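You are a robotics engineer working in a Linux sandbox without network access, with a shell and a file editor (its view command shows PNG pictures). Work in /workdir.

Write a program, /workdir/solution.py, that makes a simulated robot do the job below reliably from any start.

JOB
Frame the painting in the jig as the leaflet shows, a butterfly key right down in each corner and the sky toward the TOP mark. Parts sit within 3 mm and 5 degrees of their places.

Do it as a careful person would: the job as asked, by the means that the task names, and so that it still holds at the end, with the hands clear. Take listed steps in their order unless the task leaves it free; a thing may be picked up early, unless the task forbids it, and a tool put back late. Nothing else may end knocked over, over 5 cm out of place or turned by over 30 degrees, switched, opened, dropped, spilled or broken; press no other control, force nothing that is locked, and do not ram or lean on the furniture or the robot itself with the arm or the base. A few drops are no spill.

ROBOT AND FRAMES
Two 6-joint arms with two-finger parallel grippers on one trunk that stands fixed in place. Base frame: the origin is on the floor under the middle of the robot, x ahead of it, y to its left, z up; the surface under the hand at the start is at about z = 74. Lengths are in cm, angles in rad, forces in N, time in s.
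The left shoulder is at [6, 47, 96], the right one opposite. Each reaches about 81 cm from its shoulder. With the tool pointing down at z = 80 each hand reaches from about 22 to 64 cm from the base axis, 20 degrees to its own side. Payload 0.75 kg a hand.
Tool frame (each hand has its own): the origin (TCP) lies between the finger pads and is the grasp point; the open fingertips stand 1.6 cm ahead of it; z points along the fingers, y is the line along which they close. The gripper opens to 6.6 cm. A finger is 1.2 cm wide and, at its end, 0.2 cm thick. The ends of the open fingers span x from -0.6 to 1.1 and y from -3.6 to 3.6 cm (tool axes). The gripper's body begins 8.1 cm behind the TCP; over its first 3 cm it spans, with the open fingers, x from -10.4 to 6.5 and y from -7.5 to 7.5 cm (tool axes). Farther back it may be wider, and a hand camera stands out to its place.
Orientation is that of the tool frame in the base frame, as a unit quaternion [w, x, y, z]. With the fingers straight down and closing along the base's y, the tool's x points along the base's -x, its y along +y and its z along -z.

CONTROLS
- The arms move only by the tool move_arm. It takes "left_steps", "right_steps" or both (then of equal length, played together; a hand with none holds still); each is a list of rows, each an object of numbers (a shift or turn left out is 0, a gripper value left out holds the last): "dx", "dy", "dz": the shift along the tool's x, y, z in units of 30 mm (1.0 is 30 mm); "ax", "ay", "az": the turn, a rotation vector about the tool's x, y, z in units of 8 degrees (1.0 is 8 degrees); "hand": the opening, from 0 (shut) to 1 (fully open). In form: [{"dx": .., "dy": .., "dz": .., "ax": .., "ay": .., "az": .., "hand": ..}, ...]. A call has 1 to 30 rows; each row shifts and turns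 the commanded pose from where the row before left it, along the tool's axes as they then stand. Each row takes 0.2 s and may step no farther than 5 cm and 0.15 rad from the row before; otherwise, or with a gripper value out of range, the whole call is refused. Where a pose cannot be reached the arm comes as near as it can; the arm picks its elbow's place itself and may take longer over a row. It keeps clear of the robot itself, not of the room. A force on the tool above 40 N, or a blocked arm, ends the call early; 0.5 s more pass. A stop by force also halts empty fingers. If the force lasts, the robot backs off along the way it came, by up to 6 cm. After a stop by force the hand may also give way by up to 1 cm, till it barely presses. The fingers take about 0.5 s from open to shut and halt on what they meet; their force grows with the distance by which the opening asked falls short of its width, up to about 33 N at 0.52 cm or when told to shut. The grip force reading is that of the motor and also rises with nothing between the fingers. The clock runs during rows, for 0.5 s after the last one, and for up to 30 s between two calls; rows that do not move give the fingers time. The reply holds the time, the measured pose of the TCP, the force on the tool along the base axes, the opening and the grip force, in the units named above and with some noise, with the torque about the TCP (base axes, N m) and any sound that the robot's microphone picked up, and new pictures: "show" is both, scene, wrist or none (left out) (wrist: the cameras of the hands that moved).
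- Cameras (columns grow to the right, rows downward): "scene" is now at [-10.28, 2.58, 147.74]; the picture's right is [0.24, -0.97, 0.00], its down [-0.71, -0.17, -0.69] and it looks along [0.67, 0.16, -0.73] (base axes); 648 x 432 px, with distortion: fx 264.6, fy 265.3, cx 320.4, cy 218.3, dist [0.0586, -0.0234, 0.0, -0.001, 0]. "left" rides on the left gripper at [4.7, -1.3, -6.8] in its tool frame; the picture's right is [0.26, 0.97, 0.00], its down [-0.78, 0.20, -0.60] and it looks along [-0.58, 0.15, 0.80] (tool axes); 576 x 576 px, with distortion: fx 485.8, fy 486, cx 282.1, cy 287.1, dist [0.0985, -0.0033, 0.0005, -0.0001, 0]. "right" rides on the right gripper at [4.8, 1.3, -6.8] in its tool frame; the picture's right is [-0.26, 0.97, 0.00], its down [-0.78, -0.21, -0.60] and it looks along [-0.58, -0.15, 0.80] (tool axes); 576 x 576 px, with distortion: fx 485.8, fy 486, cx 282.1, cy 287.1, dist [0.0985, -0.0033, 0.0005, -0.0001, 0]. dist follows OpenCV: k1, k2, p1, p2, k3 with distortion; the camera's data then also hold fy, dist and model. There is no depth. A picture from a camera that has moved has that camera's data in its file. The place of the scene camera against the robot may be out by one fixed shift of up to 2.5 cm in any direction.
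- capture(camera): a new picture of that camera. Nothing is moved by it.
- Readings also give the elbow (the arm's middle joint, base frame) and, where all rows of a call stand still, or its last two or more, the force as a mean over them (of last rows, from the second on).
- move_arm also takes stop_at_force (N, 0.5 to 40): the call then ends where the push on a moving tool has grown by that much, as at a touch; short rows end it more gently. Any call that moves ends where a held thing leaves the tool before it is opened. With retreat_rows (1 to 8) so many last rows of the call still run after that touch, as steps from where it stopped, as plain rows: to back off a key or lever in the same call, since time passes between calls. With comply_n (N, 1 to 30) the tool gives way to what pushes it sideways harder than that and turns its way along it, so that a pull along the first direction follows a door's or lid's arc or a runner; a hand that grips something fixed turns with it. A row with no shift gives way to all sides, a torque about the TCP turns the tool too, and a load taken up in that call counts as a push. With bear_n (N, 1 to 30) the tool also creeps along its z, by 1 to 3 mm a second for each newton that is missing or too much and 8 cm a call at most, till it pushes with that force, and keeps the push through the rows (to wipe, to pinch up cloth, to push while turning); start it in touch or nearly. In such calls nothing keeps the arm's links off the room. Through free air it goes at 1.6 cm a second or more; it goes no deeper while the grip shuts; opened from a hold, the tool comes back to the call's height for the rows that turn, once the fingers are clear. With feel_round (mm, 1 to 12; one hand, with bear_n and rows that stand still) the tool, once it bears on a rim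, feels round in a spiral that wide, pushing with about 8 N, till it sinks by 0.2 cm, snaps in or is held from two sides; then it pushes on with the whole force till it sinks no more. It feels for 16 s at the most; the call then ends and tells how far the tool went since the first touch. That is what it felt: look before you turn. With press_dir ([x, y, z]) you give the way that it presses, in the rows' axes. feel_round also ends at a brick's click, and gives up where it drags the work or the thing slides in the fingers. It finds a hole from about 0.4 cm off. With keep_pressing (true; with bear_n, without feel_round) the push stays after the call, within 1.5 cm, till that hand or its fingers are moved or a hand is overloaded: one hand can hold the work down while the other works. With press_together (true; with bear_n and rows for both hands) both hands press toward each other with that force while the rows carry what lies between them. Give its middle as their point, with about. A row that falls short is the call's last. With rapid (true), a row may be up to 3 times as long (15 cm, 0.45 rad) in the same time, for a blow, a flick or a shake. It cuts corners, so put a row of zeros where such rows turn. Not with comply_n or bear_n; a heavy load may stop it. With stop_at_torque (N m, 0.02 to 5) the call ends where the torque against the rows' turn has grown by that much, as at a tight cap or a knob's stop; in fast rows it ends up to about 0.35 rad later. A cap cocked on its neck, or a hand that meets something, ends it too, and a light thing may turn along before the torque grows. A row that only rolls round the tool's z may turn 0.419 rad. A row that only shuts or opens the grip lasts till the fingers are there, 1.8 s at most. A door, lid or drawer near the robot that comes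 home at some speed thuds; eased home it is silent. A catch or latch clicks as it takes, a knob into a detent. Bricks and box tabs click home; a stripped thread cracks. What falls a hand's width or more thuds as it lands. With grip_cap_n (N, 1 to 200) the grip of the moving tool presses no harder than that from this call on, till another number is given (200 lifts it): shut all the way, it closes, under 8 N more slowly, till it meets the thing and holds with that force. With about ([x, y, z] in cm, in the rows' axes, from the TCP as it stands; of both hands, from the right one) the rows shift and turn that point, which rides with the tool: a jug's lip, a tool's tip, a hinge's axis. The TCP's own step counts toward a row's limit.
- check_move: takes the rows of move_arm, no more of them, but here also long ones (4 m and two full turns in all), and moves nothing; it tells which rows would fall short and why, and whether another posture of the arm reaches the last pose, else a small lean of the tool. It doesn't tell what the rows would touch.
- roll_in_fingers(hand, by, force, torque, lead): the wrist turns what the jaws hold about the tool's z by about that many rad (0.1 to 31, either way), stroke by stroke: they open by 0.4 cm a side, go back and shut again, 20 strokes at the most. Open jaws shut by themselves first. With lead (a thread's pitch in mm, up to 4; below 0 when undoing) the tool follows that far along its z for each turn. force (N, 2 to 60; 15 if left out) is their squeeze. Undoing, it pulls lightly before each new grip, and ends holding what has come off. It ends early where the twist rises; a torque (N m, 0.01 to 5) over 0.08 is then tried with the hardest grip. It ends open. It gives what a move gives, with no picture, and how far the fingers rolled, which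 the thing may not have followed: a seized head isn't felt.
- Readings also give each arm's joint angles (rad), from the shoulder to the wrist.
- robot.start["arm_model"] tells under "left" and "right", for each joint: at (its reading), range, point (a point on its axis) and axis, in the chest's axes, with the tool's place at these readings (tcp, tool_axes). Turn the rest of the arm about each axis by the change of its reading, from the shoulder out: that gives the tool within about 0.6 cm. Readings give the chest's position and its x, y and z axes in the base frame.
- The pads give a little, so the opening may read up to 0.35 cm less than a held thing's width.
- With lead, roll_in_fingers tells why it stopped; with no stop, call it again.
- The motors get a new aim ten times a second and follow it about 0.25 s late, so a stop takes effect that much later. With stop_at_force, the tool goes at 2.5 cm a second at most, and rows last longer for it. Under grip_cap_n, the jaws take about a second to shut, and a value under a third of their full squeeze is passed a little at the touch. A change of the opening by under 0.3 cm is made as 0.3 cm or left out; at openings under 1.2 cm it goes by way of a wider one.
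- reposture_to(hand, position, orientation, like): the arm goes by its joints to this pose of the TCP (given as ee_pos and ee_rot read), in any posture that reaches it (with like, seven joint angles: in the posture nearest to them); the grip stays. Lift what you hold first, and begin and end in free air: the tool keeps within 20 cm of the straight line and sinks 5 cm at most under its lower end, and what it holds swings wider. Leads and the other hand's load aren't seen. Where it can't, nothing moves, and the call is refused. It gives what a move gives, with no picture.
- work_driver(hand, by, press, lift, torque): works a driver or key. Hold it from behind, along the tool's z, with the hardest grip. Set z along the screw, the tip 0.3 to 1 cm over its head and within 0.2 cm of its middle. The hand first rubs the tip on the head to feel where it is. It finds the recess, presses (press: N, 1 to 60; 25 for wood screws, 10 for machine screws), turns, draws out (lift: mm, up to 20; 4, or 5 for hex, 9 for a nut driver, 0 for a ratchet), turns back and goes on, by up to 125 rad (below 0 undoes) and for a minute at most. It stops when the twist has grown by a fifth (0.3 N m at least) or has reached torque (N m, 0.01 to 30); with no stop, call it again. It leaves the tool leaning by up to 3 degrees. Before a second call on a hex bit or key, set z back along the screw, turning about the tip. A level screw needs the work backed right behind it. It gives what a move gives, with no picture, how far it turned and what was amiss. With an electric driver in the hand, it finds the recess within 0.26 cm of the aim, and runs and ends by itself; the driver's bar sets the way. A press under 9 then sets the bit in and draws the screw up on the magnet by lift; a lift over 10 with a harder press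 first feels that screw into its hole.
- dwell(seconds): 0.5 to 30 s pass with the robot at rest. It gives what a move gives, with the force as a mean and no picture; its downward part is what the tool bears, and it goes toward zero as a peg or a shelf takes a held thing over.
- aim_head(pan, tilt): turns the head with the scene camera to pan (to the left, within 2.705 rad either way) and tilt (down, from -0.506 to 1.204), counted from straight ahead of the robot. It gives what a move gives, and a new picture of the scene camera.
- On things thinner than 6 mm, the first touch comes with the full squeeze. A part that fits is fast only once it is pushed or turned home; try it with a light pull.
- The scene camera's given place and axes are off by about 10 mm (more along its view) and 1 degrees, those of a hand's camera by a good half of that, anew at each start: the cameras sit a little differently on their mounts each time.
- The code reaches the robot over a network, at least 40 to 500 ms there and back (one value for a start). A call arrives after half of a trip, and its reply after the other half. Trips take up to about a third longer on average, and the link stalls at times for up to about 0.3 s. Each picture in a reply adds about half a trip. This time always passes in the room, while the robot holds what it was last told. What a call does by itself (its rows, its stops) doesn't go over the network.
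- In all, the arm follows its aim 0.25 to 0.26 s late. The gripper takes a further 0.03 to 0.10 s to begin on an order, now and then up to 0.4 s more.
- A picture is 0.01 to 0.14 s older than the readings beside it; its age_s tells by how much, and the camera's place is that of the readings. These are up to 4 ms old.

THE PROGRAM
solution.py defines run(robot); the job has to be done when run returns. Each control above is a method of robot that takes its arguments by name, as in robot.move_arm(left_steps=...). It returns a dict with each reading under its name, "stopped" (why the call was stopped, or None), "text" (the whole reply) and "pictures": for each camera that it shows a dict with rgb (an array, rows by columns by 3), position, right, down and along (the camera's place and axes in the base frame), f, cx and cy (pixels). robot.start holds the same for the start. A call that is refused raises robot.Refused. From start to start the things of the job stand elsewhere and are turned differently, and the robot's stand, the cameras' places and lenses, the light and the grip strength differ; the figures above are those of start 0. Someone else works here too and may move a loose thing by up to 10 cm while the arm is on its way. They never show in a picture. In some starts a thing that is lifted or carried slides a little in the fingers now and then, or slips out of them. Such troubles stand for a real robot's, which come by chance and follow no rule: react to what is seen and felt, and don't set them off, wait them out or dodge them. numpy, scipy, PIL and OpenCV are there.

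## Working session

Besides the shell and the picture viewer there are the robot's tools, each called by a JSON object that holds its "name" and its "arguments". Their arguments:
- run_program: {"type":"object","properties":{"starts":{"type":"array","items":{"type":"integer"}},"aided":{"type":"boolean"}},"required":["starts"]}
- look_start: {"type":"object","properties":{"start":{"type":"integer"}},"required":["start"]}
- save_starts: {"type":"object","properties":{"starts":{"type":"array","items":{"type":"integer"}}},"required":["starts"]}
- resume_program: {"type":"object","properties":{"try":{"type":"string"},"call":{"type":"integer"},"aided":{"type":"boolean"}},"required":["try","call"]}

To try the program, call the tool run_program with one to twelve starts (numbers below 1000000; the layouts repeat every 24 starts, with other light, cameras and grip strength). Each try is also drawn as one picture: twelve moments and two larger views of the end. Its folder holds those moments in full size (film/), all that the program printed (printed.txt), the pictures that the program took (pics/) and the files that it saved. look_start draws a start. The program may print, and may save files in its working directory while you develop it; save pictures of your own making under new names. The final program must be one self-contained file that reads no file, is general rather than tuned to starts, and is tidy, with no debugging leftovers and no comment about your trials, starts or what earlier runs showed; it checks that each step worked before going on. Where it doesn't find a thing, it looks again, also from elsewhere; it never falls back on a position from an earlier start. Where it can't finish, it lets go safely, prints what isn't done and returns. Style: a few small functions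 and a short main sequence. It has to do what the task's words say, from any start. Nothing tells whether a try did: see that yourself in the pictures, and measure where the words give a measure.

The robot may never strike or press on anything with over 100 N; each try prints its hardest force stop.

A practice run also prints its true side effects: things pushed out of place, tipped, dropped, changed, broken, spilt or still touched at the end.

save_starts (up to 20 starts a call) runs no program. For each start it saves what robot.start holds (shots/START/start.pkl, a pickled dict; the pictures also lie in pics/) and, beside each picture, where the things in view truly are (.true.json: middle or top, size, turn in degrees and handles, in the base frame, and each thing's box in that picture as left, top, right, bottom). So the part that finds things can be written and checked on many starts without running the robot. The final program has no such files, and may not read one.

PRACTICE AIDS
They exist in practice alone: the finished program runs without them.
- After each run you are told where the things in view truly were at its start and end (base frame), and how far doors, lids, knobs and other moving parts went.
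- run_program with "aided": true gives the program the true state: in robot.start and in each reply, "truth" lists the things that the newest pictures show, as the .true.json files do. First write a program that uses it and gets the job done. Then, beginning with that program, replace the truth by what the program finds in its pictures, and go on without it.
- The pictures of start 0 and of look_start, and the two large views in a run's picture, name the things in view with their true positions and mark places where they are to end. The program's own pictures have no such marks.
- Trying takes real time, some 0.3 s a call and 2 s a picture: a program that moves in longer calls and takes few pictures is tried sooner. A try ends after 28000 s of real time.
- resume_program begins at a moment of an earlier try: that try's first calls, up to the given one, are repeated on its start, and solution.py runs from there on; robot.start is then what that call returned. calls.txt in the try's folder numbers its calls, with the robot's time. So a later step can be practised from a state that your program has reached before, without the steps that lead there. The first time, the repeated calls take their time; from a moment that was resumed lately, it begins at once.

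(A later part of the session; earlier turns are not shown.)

```bash
cd /workdir; cat src/a_geometry.py src/b_shapes.py src/c_vision.py
```

```text
"""Frame a two-panel painting in a jig: four mitred rails, four butterfly keys, two panels.

Lengths are in cm and angles in rad. A pose is a 4 x 4 matrix in the base frame.
"""
import itertools
from collections import namedtuple

import cv2
import numpy as np
from numpy.linalg import inv, norm
from scipy.spatial import ConvexHull
from scipy.spatial.transform import Rotation

DEG = np.pi / 180
TABLE = 74.0
RANDOM = np.random.default_rng(1)


# ---------------------------------------------------------------- poses

def shift(x=0.0, y=0.0, z=0.0):
    pose = np.eye(4)
    pose[:3, 3] = x, y, z
    return pose


def turn(axis, angle):
    """Pose (or stack of poses) turned about axis 0, 1 or 2."""
    angle = np.asarray(angle, float)
    pose = np.broadcast_to(np.eye(4), angle.shape + (4, 4)).copy()
    i, j = (axis + 1) % 3, (axis + 2) % 3
    pose[..., i, i] = pose[..., j, j] = np.cos(angle)
    pose[..., j, i], pose[..., i, j] = np.sin(angle), -np.sin(angle)
    return pose


def planar(x, y, z, yaw):
    return shift(x, y, z) @ turn(2, yaw)


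def yaw_of(pose):
    return np.arctan2(pose[1, 0], pose[0, 0])


def wrap(angle, period=2 * np.pi):
    return (angle + period / 2) % period - period / 2


def carry(pose, points):
    """Points taken from a pose's frame into its parent's."""
    return np.asarray(points, float) @ pose[:3, :3].T + pose[:3, 3]


def screw(twist, centre=np.zeros(3)):
    """The motion that shifts `centre` by twist[:3] and turns about it by twist[3:]."""
    pose = np.eye(4)
    pose[:3, :3] = Rotation.from_rotvec(twist[3:]).as_matrix()
    pose[:3, 3] = twist[:3] + centre - pose[:3, :3] @ centre
    return pose


def between(start, end):
    """Shift and rotation vector, in the base axes, from one pose to another."""
    rotation = Rotation.from_matrix(end[:3, :3] @ start[:3, :3].T)
    return np.r_[end[:3, 3] - start[:3, 3], rotation.as_rotvec()]


STILL = np.zeros((0, 6))


def wobble(pose, shifts, turns):
    """Twists about the base origin: typical shifts along, and turns about, a pose's axes."""
    axes = pose[:3, :3].T
    moves = np.c_[axes * np.reshape(shifts, (-1, 1)), np.zeros((3, 3))]
    spins = axes * np.reshape(turns, (-1, 1))
    modes = np.r_[moves, np.c_[np.cross(pose[:3, 3], spins), spins]]
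    return modes[norm(modes, axis=1) > 0]


# ---------------------------------------------------------------- shapes

class Shape:
    """Visible edges, sampled every millimetre, and the convex solids that hide them."""

    def __init__(self, edges, solids):
        points, tangents = [], []
        for a, b in edges:
            n = max(2, int(norm(b - a) / 0.1))
            points.append(a + np.outer((np.arange(n) + 0.5) / n, b - a))
            tangents.append(np.tile((b - a) / norm(b - a), (n, 1)))
        self.points, self.tangents = np.concatenate(points), np.concatenate(tangents)
        self.solids = solids
        self.planes = [np.unique(ConvexHull(s).equations.round(5), axis=0) for s in solids]
        self.corners = np.concatenate(solids)
        self.middle, self.size = (self.corners.max(0) + self.corners.min(0)) / 2, np.ptp(self.corners, axis=0)

    def hides(self, eye, points):
        """Which points lie behind the shape as seen from the eye (all in the shape's frame)."""
        hidden = np.zeros(len(points), bool)
        for planes in self.planes:
            a = planes[:, :3] @ eye + planes[:, 3] + 0.02
            b = points @ planes[:, :3].T + planes[:, 3] + 0.02
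            t = a / np.where(a == b, 1e-9, a - b)
            enter = np.where(a > 0, np.where(b <= 0, t, 1), 0).max(1)
            leave = np.where((a <= 0) & (b > 0), t, 1).min(1)
            hidden |= enter < leave
        return hidden

    def gap(self, points):
        """Rough signed distance of points from the shape."""
        return np.min([(points @ p[:, :3].T + p[:, 3]).max(-1) for p in self.planes], axis=0)

    def lowered(self, pose, floor):
        """A pose shifted up or down until the shape touches a floor."""
        return shift(z=floor - carry(pose, self.corners)[:, 2].min()) @ pose

    def resting(self, pose, floor):
        """The nearest pose in which the shape lies on a floor with one of its six sides."""
        axis = pose[:3, np.abs(pose[2, :3]).argmax()]
        spin = Rotation.align_vectors([[0, 0, 1]], [axis * np.sign(axis[2])])[0].as_rotvec()
        return self.lowered(screw(np.r_[0, 0, 0, spin], carry(pose, self.middle)) @ pose, floor)


Body = namedtuple("Body", "shape pose")


def level(outline, z):
    return np.array([(x, y, z) for x, y in outline], float)


def prism(outline, low, high):
    return np.r_[level(outline, low), level(outline, high)]


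def ring(corners):
    return list(zip(corners, np.roll(corners, -1, axis=0)))


def oblong(x0, x1, y0, y1):
    return [(x0, y0), (x1, y0), (x1, y1), (x0, y1)]


def box_edges(outline, low, high):
    foot, top = level(outline, low), level(outline, high)
    return ring(foot) + ring(top) + list(zip(foot, top))


HALF = 9.05
RAIL_TOP, RAIL_FACE, LEDGE_TOP, RAIL_WIDTH = 1.8, 3.0, 0.8, 4.3
SOCKET_FLOOR, SOCKET_FROM_TIP = 0.6, 2.1
KEY_HEIGHT, PANEL_HEIGHT, PLATE, BLOCK_TOP = 1.6, 2.0, 1.2, 0.8


def rail_shape():
    """Origin under the middle of the outer face; x along the rail, y toward its ledge."""
    tip = np.array([HALF, 0.0])
    along, into = np.array([-1, 1]) / np.sqrt(2), np.array([-1, -1]) / np.sqrt(2)
    socket = [tip + along * (SOCKET_FROM_TIP + s) + into * d
              for s, d in ((-0.41, 0), (-0.70, 1.135), (0.70, 1.135), (0.41, 0))]
    end = [tip, *socket, np.array([HALF - RAIL_FACE, RAIL_FACE])]
    knee = np.array([HALF - RAIL_WIDTH, RAIL_WIDTH])
    flip = np.array([-1, 1])
    foot = [tip, knee, knee * flip, tip * flip]
    ledge = level([end[-1], knee, knee * flip, end[-1] * flip], LEDGE_TOP)
    edges = ring(level(end + [p * flip for p in end[::-1]], RAIL_TOP - 0.015))
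    edges += ring(level(foot, 0)) + ring(ledge)[:3]
    solids = [prism(foot, 0, SOCKET_FLOOR),
              prism([end[-1], knee, knee * flip, end[-1] * flip], 0, LEDGE_TOP),
              prism([socket[2], socket[3], end[-1], end[-1] * flip, socket[3] * flip,
                     socket[2] * flip], 0, RAIL_TOP),
              prism([(socket[1][0], 0), socket[1], socket[2], socket[2] * flip,
                     socket[1] * flip, (-socket[1][0], 0)], 0, RAIL_TOP),
              prism(oblong(-6, 6, 0, RAIL_FACE), 0, RAIL_TOP)]
    for side in (1, flip):
        edges += [prism([tip * side], 0, RAIL_TOP), prism([knee * side], 0, LEDGE_TOP)]
        solids.append(prism(np.array([tip, socket[0], socket[1], (socket[1][0], 0)]) * side,
                            0, RAIL_TOP))
        pin = np.array([3.0, 3.65]) * side
        around = np.array([(np.cos(a), np.sin(a)) for a in np.arange(8) * np.pi / 4])
        edges += ring(level(pin + 0.16 * around, 1.38))
        solids.append(np.r_[prism(pin + 0.3 * around, 0.7, 1.2), level(pin + 0.15 * around, 1.38)])
    return Shape(edges, solids)


def key_shape():
    """Origin under the waist; x from end to end. The foot is chamfered, the top bevelled."""
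    def bow(inset, z):
        half, waist = 1.1 - inset, 0.385 - 1.03 * inset
        wing = waist + 0.243 * half
        return level([(half, wing), (0, waist), (-half, wing),
                      (-half, -wing), (0, -waist), (half, -wing)], z)
    bows = np.array([bow(0.13, 0), bow(0, 0.3), bow(0, KEY_HEIGHT - 0.09), bow(0.04, KEY_HEIGHT)])
    edges = [edge for corners in bows for edge in ring(corners)]
    edges += [edge for i in range(6) for edge in zip(bows[:, i], bows[1:, i])]
    return Shape(edges, [bows[:, half].reshape(-1, 3) for half in ([0, 1, 4, 5], [1, 2, 3, 4])])


def panel_shape():
    """Origin under the middle; x toward the sky."""
    outline = oblong(-5.95, 5.95, -2.925, 2.925)
    return Shape(box_edges(outline, 0, PANEL_HEIGHT), [prism(outline, 0, PANEL_HEIGHT)])


def jig_shape():
    """Origin on the plate in the middle of the frame; x toward the TOP mark."""
    plate = oblong(-11.1, 12.9, -11.1, 11.1)
    edges = ring(level(plate, 0)) + ring(level(plate, -PLATE))
    edges += ring(level(oblong(11.0, 12.4, -2.19, 2.19), 0))
    solids = [prism(plate, -PLATE, 0)]
    section = [(9.12, 0), (9.12, 0.5), (9.34, BLOCK_TOP), (10.54, BLOCK_TOP), (10.54, 0)]
    for quarter, side in itertools.product(range(4), (1, -1)):
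        a, b = (carry(turn(2, quarter * np.pi / 2), [(x, side * y, z) for x, z in section])
                for y in (4.58, 8.58))
        edges += ring(a) + ring(b) + list(zip(a, b))
        solids.append(np.r_[a, b])
    return Shape(edges, solids)


TIP = np.array([0.37, 0.0, 1.6])


def finger_shape():
    """The finger on the tool's +y side when shut, in the tool frame."""
    near, far, back = (0.87, 0, 1.61), (-0.13, 0, 1.59), (0.87, 0.152, 1.61)
    roots = [(1.855, 0.527, -3.475), (-1.925, 0.492, -3.54), (1.9, 2.404, -3.475), (-1.925, 2.4, -3.54)]
    edges = np.array([(near, far), (near, back), (near, roots[0]), (far, roots[1]),
                      (back, roots[2]), ((0.244, 0.178, -0.153), (0.898, 0.527, -3.49))])
    blade = [near, far, back, (-0.13, 0.152, 1.59), *roots]
    heel = [*roots, *((x, y, z) for x, z in ((2.45, -4.3), (2.5, -6), (-2.2, -6)) for y in (0.55, 2.9))]
    return Shape(edges, [np.array(blade), np.array(heel)])


RAIL, KEY, PANEL, JIG, FINGER = rail_shape(), key_shape(), panel_shape(), jig_shape(), finger_shape()


def fingers(tool, gap):
    return [Body(FINGER, tool @ np.diag([1, side, 1, 1]) @ shift(y=gap / 2)) for side in (1, -1)]


# ---------------------------------------------------------------- matching shapes to pictures

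Fit = namedtuple("Fit", "motion score count weight")
BINS = 8


class Picture:
    """A picture with its camera's pose (x right, y down, z ahead) and lens."""

    def __init__(self, data):
        self.rgb = np.asarray(data["rgb"])
        self.pose = shift(*data["position"])
        self.pose[:3, :3] = Rotation.from_matrix(
            np.array([data["right"], data["down"], data["along"]]).T).as_matrix()
        self.focal = np.array([data["f"], data.get("fy", data["f"])])
        self.middle = np.array([data["cx"], data["cy"]])
        self.dist = np.array(data.get("dist", np.zeros(5)), float)
        self.size = np.array(self.rgb.shape[1::-1])
        self.smooth = cv2.GaussianBlur(self.rgb.astype(np.float32), (0, 0), 0.8)
        self.tone = cv2.GaussianBlur(16 * np.sqrt(self.rgb.astype(np.float32)), (0, 0), 0.8)
        self.anchored = False  # whether the jig in it has told the camera's pose
        self.blank([])

    def blank(self, bodies):
        """Leave out the pixels that show these bodies."""
        self.clear, self.maps = ~self.silhouette(bodies, 5), {}

    def project(self, points):
        local = (np.asarray(points, float) - self.pose[:3, 3]) @ self.pose[:3, :3]
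        x, y = np.moveaxis(local[..., :2] / np.maximum(local[..., 2:], 0.2), -1, 0)
        k1, k2, p1, p2, k3 = self.dist
        r = np.minimum(x * x + y * y, 2.5)
        gain = 1 + r * (k1 + r * (k2 + r * k3))
        bent = [x * gain + 2 * p1 * x * y + p2 * (r + 2 * x * x),
                y * gain + 2 * p2 * x * y + p1 * (r + 2 * y * y)]
        return np.stack(bent, -1) * self.focal + self.middle

    def on_plane(self, pixels, z):
        """Where the rays of these pixels meet the level plane at height z."""
        flat = (np.reshape(pixels, (-1, 1, 2)) - self.middle) / self.focal
        rays = np.c_[cv2.undistortPoints(flat, np.eye(3), self.dist)[:, 0], np.ones(len(flat))]
        rays = rays @ self.pose[:3, :3].T
        return self.pose[:3, 3] + rays * (z - self.pose[2, 3]) / np.minimum(rays[:, 2:], -1e-3)

    def shows(self, pixels, border=4, mask=True):
        inside = ((pixels >= border) & (pixels < self.size - border)).all(-1)
        u, v = np.moveaxis(np.clip(pixels, 0, self.size - 1).round().astype(int), -1, 0)
        return inside & (self.clear & mask)[v, u]

    def silhouette(self, bodies, grow=0):
        mask = np.zeros(self.rgb.shape[:2], np.uint8)
        for body in bodies:
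            for solid in body.shape.solids:
                pixels = np.clip(self.project(carry(body.pose, solid)), -4000, 4000)
                cv2.fillConvexPoly(mask, cv2.convexHull(pixels.round().astype(np.int32)), 1)
        return cv2.dilate(mask, np.ones((2 * grow + 1,) * 2, np.uint8)) > 0

    def edge_map(self, scale):
        """Edge strength (0 to 1) for each direction of the normal, in cells of `scale` pixels."""
        if scale not in self.maps and scale == 1:
            gx, gy = (cv2.Sobel(self.tone, cv2.CV_32F, *d, scale=0.25) for d in ((1, 0), (0, 1)))
            xx, xy, yy = (cv2.GaussianBlur((a * b).sum(2), (0, 0), 0.8)
                          for a, b in ((gx, gx), (gx, gy), (gy, gy)))
            double = np.arange(BINS, dtype=np.float32)[:, None, None] * (2 * np.pi / BINS)
            ridge = np.hypot(xx - yy, 2 * xy) + 1e-6
            facing = np.maximum((np.cos(double) * (xx - yy) + np.sin(double) * 2 * xy) / ridge, 0)
            self.maps[1] = facing ** 2 * (self.clear * ridge / (ridge + 250)).astype(np.float32)
        elif scale not in self.maps:
            self.maps[scale] = np.array([
                cv2.GaussianBlur(cv2.dilate(layer, np.ones((scale, scale), np.uint8))
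                                 [scale // 2::scale, scale // 2::scale], (0, 0), 0.7)
                for layer in self.edge_map(1)])
        return self.maps[scale]

    def edge_sum(self, pixels, bins, scale):
        """For each row of pixels, the summed strength of the edges there that run the given ways."""
        layers, cells = self.edge_map(scale), ((pixels + 0.5) / scale).astype(int)
        u, v = np.moveaxis(np.clip(cells, 0, np.array(layers.shape[:0:-1]) - 1), -1, 0)
        return (layers[bins, v, u] * ((u == cells[..., 0]) & (v == cells[..., 1]))).sum(1)


class Outline:
    """The edge points of some bodies that one picture can show, evenly spread over it."""

    def __init__(self, picture, bodies, screens, motion):
        self.picture = picture
        bodies = [Body(b.shape, motion @ b.pose) for b in bodies]
        points = np.concatenate([carry(b.pose, b.shape.points) for b in bodies])
        tangents = np.concatenate([b.shape.tangents @ b.pose[:3, :3].T for b in bodies])
        pixels = picture.project(points)
        run = picture.project(points + 0.01 * tangents) - pixels
        length = norm(run, axis=1) + 1e-9
        keep = (np.diff(np.cumsum(length * 10) // 4, prepend=0) > 0) & picture.shows(pixels)
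        for body in bodies + list(screens):
            back = inv(body.pose)
            keep[keep] = ~body.shape.hides(carry(back, picture.pose[:3, 3]), carry(back, points[keep]))
        self.points = carry(inv(motion), points[keep])
        self.normals = (run / length[:, None])[keep] @ np.array([[0, -1], [1, 0]])
        self.bins = np.round(np.arctan2(self.normals[:, 1], self.normals[:, 0]) * BINS / np.pi).astype(int) % BINS

    def linearise(self, motion, modes):
        """Pixels after the motion, and how each mode (a twist) moves them."""
        points = carry(motion, self.points)
        pixels = self.picture.project(points)
        moved = points[:, None] + 1e-3 * (modes[:, :3] + np.cross(modes[:, 3:], points[:, None]))
        return pixels, (self.picture.project(moved) - pixels[:, None]) * 1e3

    def edges(self, pixels, window):
        """Offset along each normal to the best edge within the window, and its strength."""
        steps = np.arange(-window - 1, window + 1.01, 0.5)
        side = self.normals @ np.array([[0, 1], [-1, 0]])
        grid = pixels[:, None] + steps[:, None] * self.normals[:, None]
        profile = sum(cv2.remap(self.picture.tone, (grid + k * side[:, None]).astype(np.float32), None,
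                                cv2.INTER_LINEAR) for k in (-2, -1, 0, 1, 2)) / 5
        slope = norm(profile[:, 2:] - profile[:, :-2], axis=2)
        before, here, after = slope[:, :-2], slope[:, 1:-1], slope[:, 2:]
        steps = steps[2:-2]
        peak = (here >= before) & (here >= after) & self.picture.shows(grid[:, 2:-2], 1)
        strength = peak * here ** 2 / (here ** 2 + 25)
        best = np.arange(len(pixels)), (strength * here ** 0.3 * np.exp(-(steps / window) ** 2)).argmax(1)
        bend = np.minimum(before[best] - 2 * here[best] + after[best], -1e-6)
        return steps[best[1]] + np.clip(0.25 * (before[best] - after[best]) / bend, -0.3, 0.3), strength[best]


def coarse_guesses(outlines, modes, centre, spread):
    """The few most promising mixes of the modes round `centre`, by a search from coarse to fine."""
    parts = []
    motion = screw_of(centre, modes, outlines)
    for outline in outlines:
        few = slice(None, None, 1 + len(outline.points) * len(outlines) // 260)
        pixels, moves = outline.linearise(motion, modes)
        parts.append((outline.picture, pixels[few], moves[few], outline.normals[few], outline.bins[few]))
    across = np.concatenate([np.einsum("nkd,nd->nk", p[2], p[3]) for p in parts])
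    firmness = across.T @ across / len(across)

    def scatter(shape, pixels):
        """Random mixes that move the edges by about so many pixels, and no more than the modes allow."""
        root = np.linalg.cholesky(inv(np.eye(len(modes)) + firmness / pixels ** 2))
        return RANDOM.normal(size=(*shape, len(modes))) @ root.T

    def merit(mixes, scale):
        total = 0
        for picture, pixels, moves, _, bins in parts:
            total = total + picture.edge_sum(pixels + np.tensordot(mixes - centre, moves, (1, 1)), bins, scale)
        return total / len(across) - 0.003 * (mixes ** 2).sum(1)

    reach = min(np.sqrt(np.trace(firmness)), 2 * spread)
    scales = [s for s in (8, 4, 2) if s < reach / 2.5] + [1]
    mixes = centre + 1.2 * scatter([int(np.clip(200 * reach, 400, 5000))], spread)
    mixes[0] = centre
    mixes = mixes[np.argsort(-merit(mixes, scales[0]))[:32]]
    for scale in np.repeat(scales, 3):
        tries = mixes[:, None] + scatter((len(mixes), 24), 0.6 * scale) * 0.8
        tries[:, 0] = mixes
        merits = merit(tries.reshape(-1, len(modes)), scale).reshape(len(mixes), -1)
        mixes = tries[np.arange(len(mixes)), merits.argmax(1)]
        mixes = mixes[np.argsort(-merits.max(1))[:max(8, int(len(mixes) * 0.9))]]
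    distinct = [mixes[0]]
    for mix in mixes:
        if min(np.std(across @ (mix - other)) for other in distinct) > 1.2:
            distinct.append(mix)
    return distinct[:3]


def polish(outlines, modes, mix, windows):
    """Robust least squares on the distances to the nearest edges."""
    for window in windows:
        motion = screw_of(mix, modes, outlines)
        slopes, offsets, strengths = [], [], []
        for outline in outlines:
            pixels, moves = outline.linearise(motion, np.eye(6))
            offset, strength = outline.edges(pixels, window)
            slopes.append(np.einsum("nkd,nd->nk", moves, outline.normals))
            offsets.append(offset)
            strengths.append(strength)
        slopes, offsets, strengths = map(np.concatenate, (slopes, offsets, strengths))
        across, step = slopes @ modes.T, np.zeros(len(mix))
        for _ in range(4):
            miss = offsets - across @ step
            weights = strengths / (1 + (miss / (0.3 * window)) ** 2) ** 2
            step = np.linalg.solve(across.T @ (across * weights[:, None]) + np.eye(len(mix)),
                                   across.T @ (weights * offsets) - mix)
        mix = mix + step
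    score = np.mean(strengths * np.exp(-(miss / 1.0) ** 2))
    return mix, score, slopes.T @ (slopes * weights[:, None])


def screw_of(mix, modes, outlines):
    twist = mix @ modes
    centre = np.concatenate([o.points for o in outlines]).mean(0)
    return screw(np.r_[twist[:3] + np.cross(twist[3:], centre), twist[3:]], centre)


def align(jobs, modes):
    """The rigid motion that lays bodies onto their edges in pictures.

    jobs: (picture, bodies to match, bodies that may hide them) for each picture.
    modes: twists of one standard deviation each, along which the motion is sought.
    """
    def outlines_after(motion):
        found = [Outline(*job, motion) for job in jobs]
        return [o for o in found if len(o.points) >= 8]

    best, best_merit = Fit(np.eye(4), 0.0, 0, np.zeros((6, 6))), -np.inf
    best_mix = np.zeros(len(modes))
    for spread in (1000, 10, 3):
        outlines = outlines_after(best.motion)
        if not outlines:
            break
        guesses = coarse_guesses(outlines, modes, best_mix, spread)
        guesses.append(polish(outlines, modes, guesses[0], (14, 12, 9, 6, 4) if spread > 3 else (5, 4))[0])
        for mix in guesses:
            seen = outlines_after(screw_of(mix, modes, outlines))
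            if seen:
                mix, score, weight = polish(seen, modes, mix, (3, 3, 2, 2, 1.5))
                if score - 0.003 * mix @ mix > best_merit:
                    best_merit, best_mix = score - 0.003 * mix @ mix, mix
                    best = Fit(screw_of(mix, modes, seen), score, sum(len(o.points) for o in seen), weight)
    return best
```

```bash
cd /workdir; cat src/d_kinematics.py src/e_finding.py src/f_arm.py
```

```text
# ---------------------------------------------------------------- kinematics

UPPER_ARM, UPPER_ARM_OFFSET, FOREARM, HAND = 30.0, 5.955, 30.0, 19.98
LOWEST = np.array([-3.03, -1.8, 0.33, -3.03, 0.15, -3.035])
HIGHEST = np.array([3.03, 1.215, 3.08, 3.03, 2.18, 3.035])
MASSES = ((1, 0.8, (2, 0, 20.6)), (2, 0.32, (0, 0, 10.5)), (3, 0.41, (0, 0, -4.9)),
          (4, 0.115, (0, 0, 4.7)), (5, 0.84, (-1, 0, 11)))


def links(sign, q):
    """Poses of the six joints and of the tool; sign is 1 for the left arm, -1 for the right."""
    q = np.moveaxis(q, -1, 0)
    steps = [shift(6, 47 * sign, 96) @ turn(2, -sign * q[0]), turn(1, q[1]),
             shift(UPPER_ARM_OFFSET, 0, UPPER_ARM) @ turn(1, q[2]),
             shift(z=FOREARM) @ turn(2, -sign * q[3]), turn(1, q[4]),
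             turn(2, -sign * q[5]), shift(z=HAND)]
    return list(itertools.accumulate(steps, np.matmul))


def forward(sign, q):
    return links(sign, q)[-1]


def jacobian(sign, q, point=np.zeros(3)):
    """Shift of a point of the tool and turn of the tool, in the base axes, for each joint's turn."""
    *joints, tool = links(sign, q)
    axes = np.array([j[:3, 1] if i in (1, 2, 4) else -sign * j[:3, 2] for i, j in enumerate(joints)])
    levers = carry(tool, point) - np.array([j[:3, 3] for j in joints])
    return np.c_[np.cross(axes, levers), axes].T


def weight_torques(sign, q):
    """Torque of the arm's own weight on each joint, in N m."""
    *joints, tool = links(sign, q)
    torques = np.zeros(6)
    for link, mass, centre in MASSES:
        lift = jacobian(sign, q, carry(inv(tool) @ joints[link], centre))[2]
        torques[:link + 1] -= 0.0981 * mass * lift[:link + 1]
    return torques


def inverse(sign, tool):
    """Joint angles for a tool pose or a stack of them; not finite where it is out of reach."""
    wrist = tool[..., :3, 3] - HAND * tool[..., :3, 2] - [6, 47 * sign, 96]
    x, y, z = np.moveaxis(wrist, -1, 0)
    upper, offset = np.hypot(UPPER_ARM, UPPER_ARM_OFFSET), np.arctan2(UPPER_ARM_OFFSET, UPPER_ARM)
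    cosine = ((wrist ** 2).sum(-1) - upper ** 2 - FOREARM ** 2) / (2 * upper * FOREARM)
    bend = np.arccos(np.where(np.abs(cosine) <= 1, cosine, np.nan))
    lean = np.arctan2(np.hypot(x, y), z) - np.arctan2(FOREARM * np.sin(bend), upper + FOREARM * cosine)
    heading = np.arctan2(y, x)
    rest = turn(1, -lean - bend) @ turn(2, -heading) @ tool
    return np.stack([-sign * heading, lean - offset, bend + offset,
                     -sign * np.arctan2(rest[..., 1, 2], rest[..., 0, 2]),
                     np.arccos(np.clip(rest[..., 2, 2], -1, 1)),
                     -sign * np.arctan2(rest[..., 2, 1], -rest[..., 2, 0])], -1)


def within_limits(q, margin=0.0):
    return ((q >= LOWEST + margin) & (q <= HIGHEST - margin)).all(-1)


def pointing(heading, tilt):
    """Tool turned so that its camera looks toward `heading`, the fingers tilted that way."""
    return turn(2, heading) @ turn(1, np.pi - np.asarray(tilt))


# ---------------------------------------------------------------- finding things by their colours

# Colour as a multiple of the table's grey, and how far its log brightness and hue may stray.
COLOURS = {"walnut": ((0.6, 0.465, 0.4), 0.7, 0.25), "wood": ((1.4, 1.28, 1.05), 0.3, 0.22),
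           "barn": ((1.33, 0.6, 0.6), 0.5, 0.45), "spruce": ((0.52, 0.74, 0.56), 0.55, 0.24),
           "lawn": ((1.08, 1.2, 0.7), 0.4, 0.25), "sky": ((1.14, 1.28, 1.4), 0.3, 0.15)}
Kind = namedtuple("Kind", "name shape height cell turns patches")


def panel_kind(motif):
    return Kind(motif + " panel", PANEL, PANEL_HEIGHT, 0.4, 24, [
        (motif, 0.55, oblong(-3, 1.5, -1.8, 1.8)), ("lawn", 0.25, oblong(-5.7, -3.8, -2.7, 2.7)),
        ("sky", 0.2, oblong(3.8, 5.7, -2.7, 2.7))])


JIGS = Kind("jig", JIG, 0, 0.6, 48, [
    ("wood", 2.5, oblong(-11.1, 12.9, -11.1, 11.1)), ("wood", -1.9, oblong(-13.1, 14.9, -13.1, 13.1))])
RAILS = Kind("rail", RAIL, 1.3, 0.35, 36, [
    ("walnut", 1.8, [(-8.9, 0), (8.9, 0), (4.8, 4.1), (-4.8, 4.1)]),
    ("walnut", -1.5, [(-10.9, -0.9), (10.9, -0.9), (5.1, 5.0), (-5.1, 5.0)]),
    ("table", 0.5, oblong(-11, 11, -2.5, 6.5)), ("table", -0.3, oblong(-6, 6, 0.5, 3.5))])
KEYS = Kind("key", KEY, 1.3, 0.2, 1, [
    ("wood", 0.7, oblong(-0.4, 0.4, -0.4, 0.4)), ("wood", -1.2, oblong(-2.6, 2.6, -2.6, 2.6)),
    ("table", 0.7, oblong(-3, 3, -3, 3)), ("table", -0.7, oblong(-0.7, 0.7, -0.7, 0.7))])
BARNS, SPRUCES = panel_kind("barn"), panel_kind("spruce")


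def against_table(picture):
    """Log colour of each pixel over the table's, which is taken from the plain grey pixels round it."""
    colour = np.log(picture.smooth + 1)
    small = cv2.resize(colour, None, fx=0.25, fy=0.25, interpolation=cv2.INTER_AREA)
    light = small.mean(-1)
    pixels = np.stack(np.indices(light.shape)[::-1], -1) * 4 + 1.5
    x, y, _ = picture.on_plane(pixels, TABLE).T.reshape(3, *light.shape)
    plain = (small.std(-1) < 0.085) & (light > np.log(70)) & (norm(np.gradient(light), axis=0) < 0.035)
    plain &= picture.shows(pixels, 0) & (np.abs(x - 50) < 25) & (np.abs(y - 5) < 50)
    grey = np.median(small[plain], axis=0) if plain.sum() > 30 else np.full(3, np.log(150), np.float32)
    small -= grey
    plain &= (np.abs(small.mean(-1)) < 0.25) & (small.std(-1) < 0.035)
    weight = cv2.GaussianBlur(plain.astype(np.float32), (0, 0), 7)[..., None] + 0.005
    drift = cv2.GaussianBlur(small * plain[..., None], (0, 0), 7) / weight
    return colour - grey - cv2.resize(drift, colour.shape[1::-1])


def likeness(colours, name):
    """How well (0 to 1) log colours against the table's match a named colour."""
    def match(off, brightness, hue):
        light = off.mean(-1)
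        miss = (light / brightness) ** 2 + ((off - light[..., None]) ** 2).sum(-1) / hue ** 2
        return (1 / (1 + miss ** 2)).astype(np.float32)

    table = match(colours, np.where(colours.mean(-1) > 0, 0.14, 0.7), 0.1)
    if name == "table":
        return table
    ratio, brightness, hue = COLOURS[name]
    return (1 - table) * match(colours - np.log(ratio), brightness, hue)


def spot(picture, kind, area, extent, known=(), floor=TABLE, most=6):
    """Likely poses of a kind of thing in an area (x0, x1, y0, y1), as (score, pose), best first.

    What lies outside the table's extent, or behind known bodies, counts neither way.
    """
    half = int(max(norm(outline, axis=1).max() for *_, outline in kind.patches) / kind.cell) + 1
    xs, ys = (np.arange(low - half * kind.cell, high + half * kind.cell, kind.cell)
              for low, high in (area[:2], area[2:]))
    grid = np.stack(np.broadcast_arrays(xs[None], ys[:, None], floor + kind.height), -1)
    pixels = picture.project(grid)
    valid = (picture.shows(pixels, 1, ~picture.silhouette(known, 1)) & lookup(extent, grid)).astype(np.float32)
    colours = cv2.remap(against_table(picture), pixels.astype(np.float32), None, cv2.INTER_LINEAR)
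    maps = {colour: valid * likeness(colours, colour) for colour, *_ in kind.patches}
    yaws = np.arange(kind.turns) * 2 * np.pi / kind.turns
    scores = np.zeros((kind.turns, len(ys) - 2 * half, len(xs) - 2 * half), np.float32)
    for i, yaw in enumerate(yaws):
        for n, (colour, weight, outline) in enumerate(kind.patches):
            corners = carry(turn(2, yaw), level(outline, 0))[:, :2] / kind.cell + half
            patch = cv2.fillConvexPoly(np.zeros((2 * half + 1,) * 2, np.float32),
                                       (corners * 16).round().astype(np.int32), 1, shift=4)
            seen, total = (cv2.matchTemplate(m, patch / patch.sum(), cv2.TM_CCORR)
                           for m in (valid, maps[colour]))
            scores[i] += weight * total / np.maximum(seen, 0.6) - (n == 0) * (seen < 0.4)
    found, best = [], scores.max(0)
    for _ in range(most):
        v, u = np.unravel_index(best.argmax(), best.shape)
        pose = planar(xs[u + half], ys[v + half], floor, yaws[scores[:, v, u].argmax()])
        found.append((best[v, u], pose))
        best[kind.shape.gap(carry(inv(pose), grid[half:-half, half:-half])) < 1.8] = -9
    return found


# ---------------------------------------------------------------- the arms

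OPEN = 6.6
DROOP = np.array([0, 2.3, 2.7, 8, 7, 0]) * 1e-3       # rad that a joint gives for each N m of weight
STICK = np.array([3.5, 13, 9, 3.8, 3.3, 6.3]) * 1e-3  # rad by which friction holds a joint back
BRISK = np.array([3, 9, 9, 4, 7, 4]) * 1e-3           # rad for each cm at which a joint turns steadily
RUN_UP = 2.5
STIFFNESS = np.array([100, 245, 250, 48, 110, 20])    # N m for each rad
USUAL_WEIGHT = np.array([0, 8.5, 4, 0, 0, 0])
# What the readings miss, by its usual size: each joint's zero, its give under weight, the shoulder's
# place, the tool's place on the wrist, and a part for each joint that passes with the posture.
ZERO, GIVE, SHOULDER, WRIST, PASSING = slice(6), slice(6, 12), slice(12, 15), slice(15, 21), slice(21, 27)
ERRORS = np.r_[np.full(6, 1.6 * DEG), np.array([0, 0.15, 0.4, 1, 1, 0]) * DEG, 2.5, 2.5, 0.3,
               np.full(3, 0.15), np.full(3, 0.3 * DEG), np.array([0.08, 0.08, 0.1, 0.2, 0.2, 0.2]) * DEG]


class Trouble(Exception):
    """A step did not work out."""


class DeadEnd(Trouble):
    """Trouble that a new try is unlikely to mend."""


class Arm:
    """One arm with its camera. It learns from pictures where its tool truly is."""

    def __init__(self, robot, side):
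        self.robot, self.side, self.sign = robot, side, 1 if side == "left" else -1
        self.error, self.doubt = np.zeros(len(ERRORS)), np.diag(ERRORS ** 2)
        reply = robot.dwell(seconds=0.5)
        self.q = self.angles(reply)
        self.read(reply)
        self.aim = self.q - DROOP * weight_torques(self.sign, self.q)
        self.heading = np.zeros(6)
        self.mount = self.given_mount = inv(forward(self.sign, self.q)) @ self.capture().pose
        self.held = self.grip = self.taken = None
        self.slipped = False

    def angles(self, reply):
        """The joint readings, which are coarse, refined by the reading of the tool's pose."""
        q, pose = np.delete(reply[self.side + "_joint angles"], 2), shift(*reply[self.side + "_ee_pos"])
        pose[:3, :3] = Rotation.from_quat(np.roll(reply[self.side + "_ee_rot"], -1)).as_matrix()
        weights = np.repeat([0.06, 1], 3)
        slopes = jacobian(self.sign, q) * weights[:, None]
        return q + np.linalg.solve(slopes.T @ slopes + np.eye(6),
                                   slopes.T @ (weights * between(forward(self.sign, q), pose)))

    def read(self, reply):
        self.track(self.angles(reply))
        self.gap = reply[self.side + "_finger_gap"]

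    def track(self, q):
        keep = np.ones(len(ERRORS))
        keep[PASSING] = np.exp(-norm(q - self.q) / 0.4 - 0.03)
        self.error = self.error * keep
        self.doubt = self.doubt * np.outer(keep, keep) + np.diag((1 - keep ** 2) * ERRORS ** 2)
        self.q = q

    # ---- where the tool truly is

    def tool(self, q=None, error=None):
        q, e = self.q if q is None else q, self.error if error is None else error
        q = q + e[ZERO] + e[PASSING] + e[GIVE] * (weight_torques(self.sign, q) - USUAL_WEIGHT)
        return shift(*e[SHOULDER]) @ forward(self.sign, q) @ screw(e[WRIST])

    def rough_tools(self, q):
        e = self.error
        return shift(*e[SHOULDER]) @ forward(self.sign, q + e[ZERO]) @ screw(e[WRIST])

    def rough_joints(self, tools):
        e = self.error
        return inverse(self.sign, shift(*-e[SHOULDER]) @ tools @ inv(screw(e[WRIST]))) - e[ZERO]

    def joints(self, tool):
        """The readings at which the tool truly has a pose."""
        q = self.rough_joints(tool) - self.error[PASSING]
        if np.isfinite(q).all():
            q = q - self.error[GIVE] * (weight_torques(self.sign, q) - USUAL_WEIGHT)
        if not within_limits(q):
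            raise Trouble(f"the {self.side} hand cannot reach there")
        return q

    def sensitivity(self):
        """The tool's twist about the base origin for each of the errors."""
        tool = self.tool()
        steps = [twist_of(tool, self.tool(error=self.error + 1e-5 * e)) for e in np.eye(len(ERRORS))]
        return np.array(steps).T * 1e5

    def modes(self):
        """Twists by which the tool may be off."""
        slopes, floor = self.sensitivity(), wobble(self.tool(), 0.05, 0.2 * DEG)
        return np.linalg.cholesky(2 * slopes @ self.doubt @ slopes.T + floor.T @ floor).T

    def learn(self, picture, fit, loose=STILL):
        """Take in a fit to this hand's picture. Along the loose modes the things may be off, not the hand."""
        weight = fit.weight / (1 + fit.count / 25)
        pull = loose @ weight
        weight = weight - pull.T @ np.linalg.solve(pull @ loose.T + np.eye(len(loose)), pull)
        slopes, tool = self.sensitivity(), self.tool()
        gain = self.doubt @ slopes.T @ np.linalg.solve(
            np.eye(6) + weight @ slopes @ self.doubt @ slopes.T, weight)
        self.error = self.error + gain @ twist_of(tool, inv(fit.motion) @ tool)
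        self.doubt = self.doubt - gain @ slopes @ self.doubt
        self.doubt = (self.doubt + self.doubt.T) / 2
        picture.pose = self.camera()

    def learn_height(self, point, height):
        """Take in how high a point of the tool truly is."""
        x, y, z = carry(self.tool(), point)
        slopes = np.array([0, 0, 1, y, -x, 0]) @ self.sensitivity()
        gain = self.doubt @ slopes / (slopes @ self.doubt @ slopes + 0.04 ** 2)
        self.error, self.doubt = self.error + gain * (height - z), self.doubt - np.outer(gain, slopes @ self.doubt)

    # ---- moving

    def send(self, aims, gap=None):
        """Command these joint angles, one a row."""
        poses = forward(self.sign, np.array([self.aim, *aims]))
        rows = []
        for step in inv(poses[:-1]) @ poses[1:]:
            values = np.r_[step[:3, 3] / 3, Rotation.from_matrix(step[:3, :3]).as_rotvec() / (8 * DEG)]
            rows.append(dict(zip(("dx", "dy", "dz", "ax", "ay", "az"), values.tolist())))
        if gap is not None:
            rows[0]["hand"] = float(np.clip(gap / OPEN, 0, 1))
        for first in range(0, len(rows), 30):
            try:
                reply = self.robot.move_arm(**{self.side + "_steps": rows[first:first + 30]}, show="none")
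            except self.robot.Refused as refusal:
                raise Trouble(f"a move was refused: {refusal}") from None
            self.read(reply)
            self.aim = aims[first:first + 30][-1]
            self.slipped = bool(self.held) and (self.gap < 0.4 or "left the tool" in reply["text"])
            if self.slipped or reply["stopped"] or "short by" in reply["text"]:
                self.regain()
                raise Trouble(f"the {self.held.kind.name} slipped out" if self.slipped else
                              f"the {self.side} arm was stopped: {reply['stopped'] or 'out of reach'}")

    def regain(self):
        """Make the commanded pose known again, where the arm stands."""
        self.aim, self.heading = self.q - DROOP * weight_torques(self.sign, self.q), np.zeros(6)
        pose = forward(self.sign, self.aim)
        try:
            self.read(self.robot.reposture_to(
                hand=self.side, position=pose[:3, 3].tolist(), like=np.insert(self.aim, 2, 0).tolist(),
                orientation=np.roll(Rotation.from_matrix(pose[:3, :3]).as_quat(), 1).tolist()))
        except self.robot.Refused:
            pass

    def follow(self, waypoints, stride=4.0, gap=None):
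        """Go through joint readings in rows of `stride` cm, leading each joint by its droop and friction."""
        aims, last = [self.aim], self.q
        for q in waypoints:
            self.heading = np.where(np.abs(q - last) > 0.002, np.sign(q - last), self.heading)
            lead = self.heading * STICK - DROOP * weight_torques(self.sign, q)
            aims += spaced(self.sign, aims[-1], last + lead, 4.0)
            aims += spaced(self.sign, aims[-1], q + lead, stride)
            last = q
        self.send(aims[1:] + aims[-1:], gap)

    def slide(self, tool, stride=1.0, gap=None):
        """Take the tool to a pose in a roughly straight line."""
        start = self.tool()
        twist = between(start, tool)
        count = 1 + int(norm(twist[:3]) / 2)
        self.follow([self.joints(screw(twist * (i + 1) / count, start[:3, 3]) @ start) for i in range(count)],
                    stride, gap)

    def pushing(self, point, force):
        """How far to aim beyond a touch so that a point of the tool presses straight down."""
        return -0.01 * force * jacobian(self.sign, self.q, point)[2] / STIFFNESS

    def bear(self, point, force):
        """Press down with a point of the tool for a moment, and tell how low it got."""
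        rest, push = self.aim, self.pushing(point, force)
        self.send([rest + share * push for share in (0.15, 0.3, 0.45, 0.6, 0.8, 1, 1, 1)])
        lowest = carry(self.tool(), point)[2]
        self.send([rest + share * push for share in (0.6, 0.2, 0, 0)])
        return lowest

    def fingers_to(self, gap):
        self.send([self.aim] * 4, gap)

    def capture(self):
        return Picture(self.robot.capture(camera=self.side)["pictures"][self.side])

    def look(self):
        """A picture from this hand."""
        picture = self.capture()
        self.track(inverse(self.sign, picture.pose @ inv(self.given_mount)))
        picture.pose = self.camera()
        return picture

    def camera(self):
        return self.tool() @ self.mount

    def find_mount(self):
        """Measure how the camera sits on the gripper, from the fingers that it shows."""
        for gaps in ((3.5, OPEN), (2.5, 5, OPEN), (4.2, OPEN)):
            jobs = []
            for gap in gaps:
                self.fingers_to(gap)
                picture = self.look()
                picture.pose = self.mount
                jobs.append((picture, fingers(np.eye(4), self.gap), []))
            fit = align(jobs, wobble(self.mount, 0.55, 0.5 * DEG))
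            if fit.score > 0.6:
                break
        self.mount = inv(fit.motion) @ self.mount


class Glide:
    """A straight run of the fingertips to a pose, during which every joint keeps turning its own way.

    Friction then holds each joint back by the same amount every time, and that amount is learnt and led.
    `goal` is a function that gives the tool's pose at the end, by the newest knowledge.
    """

    def __init__(self, arm, goal, way):
        q, spins = arm.joints(goal()), RANDOM.normal(size=(4000, 3)) * 0.5 * DEG
        twists = np.c_[np.tile(way / norm(way), (len(spins), 1)), spins]
        rates = np.linalg.solve(jacobian(arm.sign, q, TIP), twists.T).T
        costs = 3 * (np.maximum(1 - np.abs(rates) / BRISK, 0) ** 2).sum(1) + norm(spins / DEG, axis=1) ** 2
        best = (costs + 9 * ~within_limits(q - 6 * rates, 0.03)).argmin()
        self.arm, self.goal, self.twist, self.ways = arm, goal, twists[best], np.sign(rates[best])
        self.lead, self.gain = self.ways * STICK, 1.0

    def pose(self, short):
        """The tool's pose so far short of the goal."""
        goal = self.goal()
        return screw(-self.twist * np.repeat([short, min(short, 4.5)], 3), carry(goal, TIP)) @ goal

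    def aim_for(self, q):
        return q + self.lead - DROOP * weight_torques(self.arm.sign, q)

    def to(self, short, gap=None):
        """Stop so far short of the goal, after backing off for a run-up if there is no room for one."""
        arm, q = self.arm, self.arm.joints(self.pose(short))
        if ((q - arm.q) * self.ways / BRISK).min() < 0.3:
            back = arm.joints(self.pose(short + RUN_UP))
            arm.follow([back], 1.5)
        else:
            back = arm.q
        aims = spaced(arm.sign, arm.aim, self.aim_for(back), 4.0)
        self.run(aims + spaced(arm.sign, aims[-1], self.aim_for(q), 0.7), gap)
        self.lead = self.lead + self.gain * (q - arm.q)
        self.gain = max(0.5, 0.85 * self.gain)

    def on(self, short, beyond=0.0, force=0.0):
        """Go on from a stop to the goal, or aim beyond it. With a force, press down on the way."""
        arm = self.arm
        end = self.pose(self.miss(short)[1] / self.twist[2] - beyond)
        step = arm.joints(end) - arm.joints(self.pose(short))
        if force:
            push = arm.pushing(TIP, force)
            self.run([arm.aim + way * step + share * push for way, share in (
                (0.2, 0), (0.4, 0), (0.45, 0.1), (0.45, 0.2), (0.45, 0.35), (0.45, 0.5), (0.45, 0.7),
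                (0.45, 1), (0.45, 1), (0.45, 1), (0.7, 0.7), (1, 0.3), (1, 0))])
        else:
            self.run(spaced(arm.sign, arm.aim, arm.aim + step, 0.25))

    def run(self, aims, gap=None):
        self.arm.heading = self.ways
        self.arm.send(aims + aims[-1:] * 2, gap)

    def miss(self, short, points=TIP[None]):
        """How far, at worst, some points of the tool are beside where they should be, and how far above."""
        off = carry(self.arm.tool(), points) - carry(self.pose(short), points)
        above = off[:, 2].mean()
        off -= above * self.twist[:3] / self.twist[2]
        return norm(off[:, :2], axis=1).max(), above


def twist_of(start, end):
    """The twist about the base origin that takes one pose to another near it."""
    step = between(start, end)
    return np.r_[step[:3] - np.cross(step[3:], start[:3, 3]), step[3:]]


def spaced(sign, start, end, stride):
    """Joint angles from start (left out) to end, close enough to each other for one row."""
    poses = forward(sign, start + np.outer(np.linspace(0, 1, 21), end - start))
    turns = Rotation.from_matrix(poses[:-1, :3, :3].transpose(0, 2, 1) @ poses[1:, :3, :3]).magnitude()
    count = 1 + int(20 * max(norm(np.diff(poses[:, :3, 3], axis=0), axis=1).max() / stride, turns.max() / 0.135))
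    return list(start + np.outer(np.arange(1, count + 1) / count, end - start))
```

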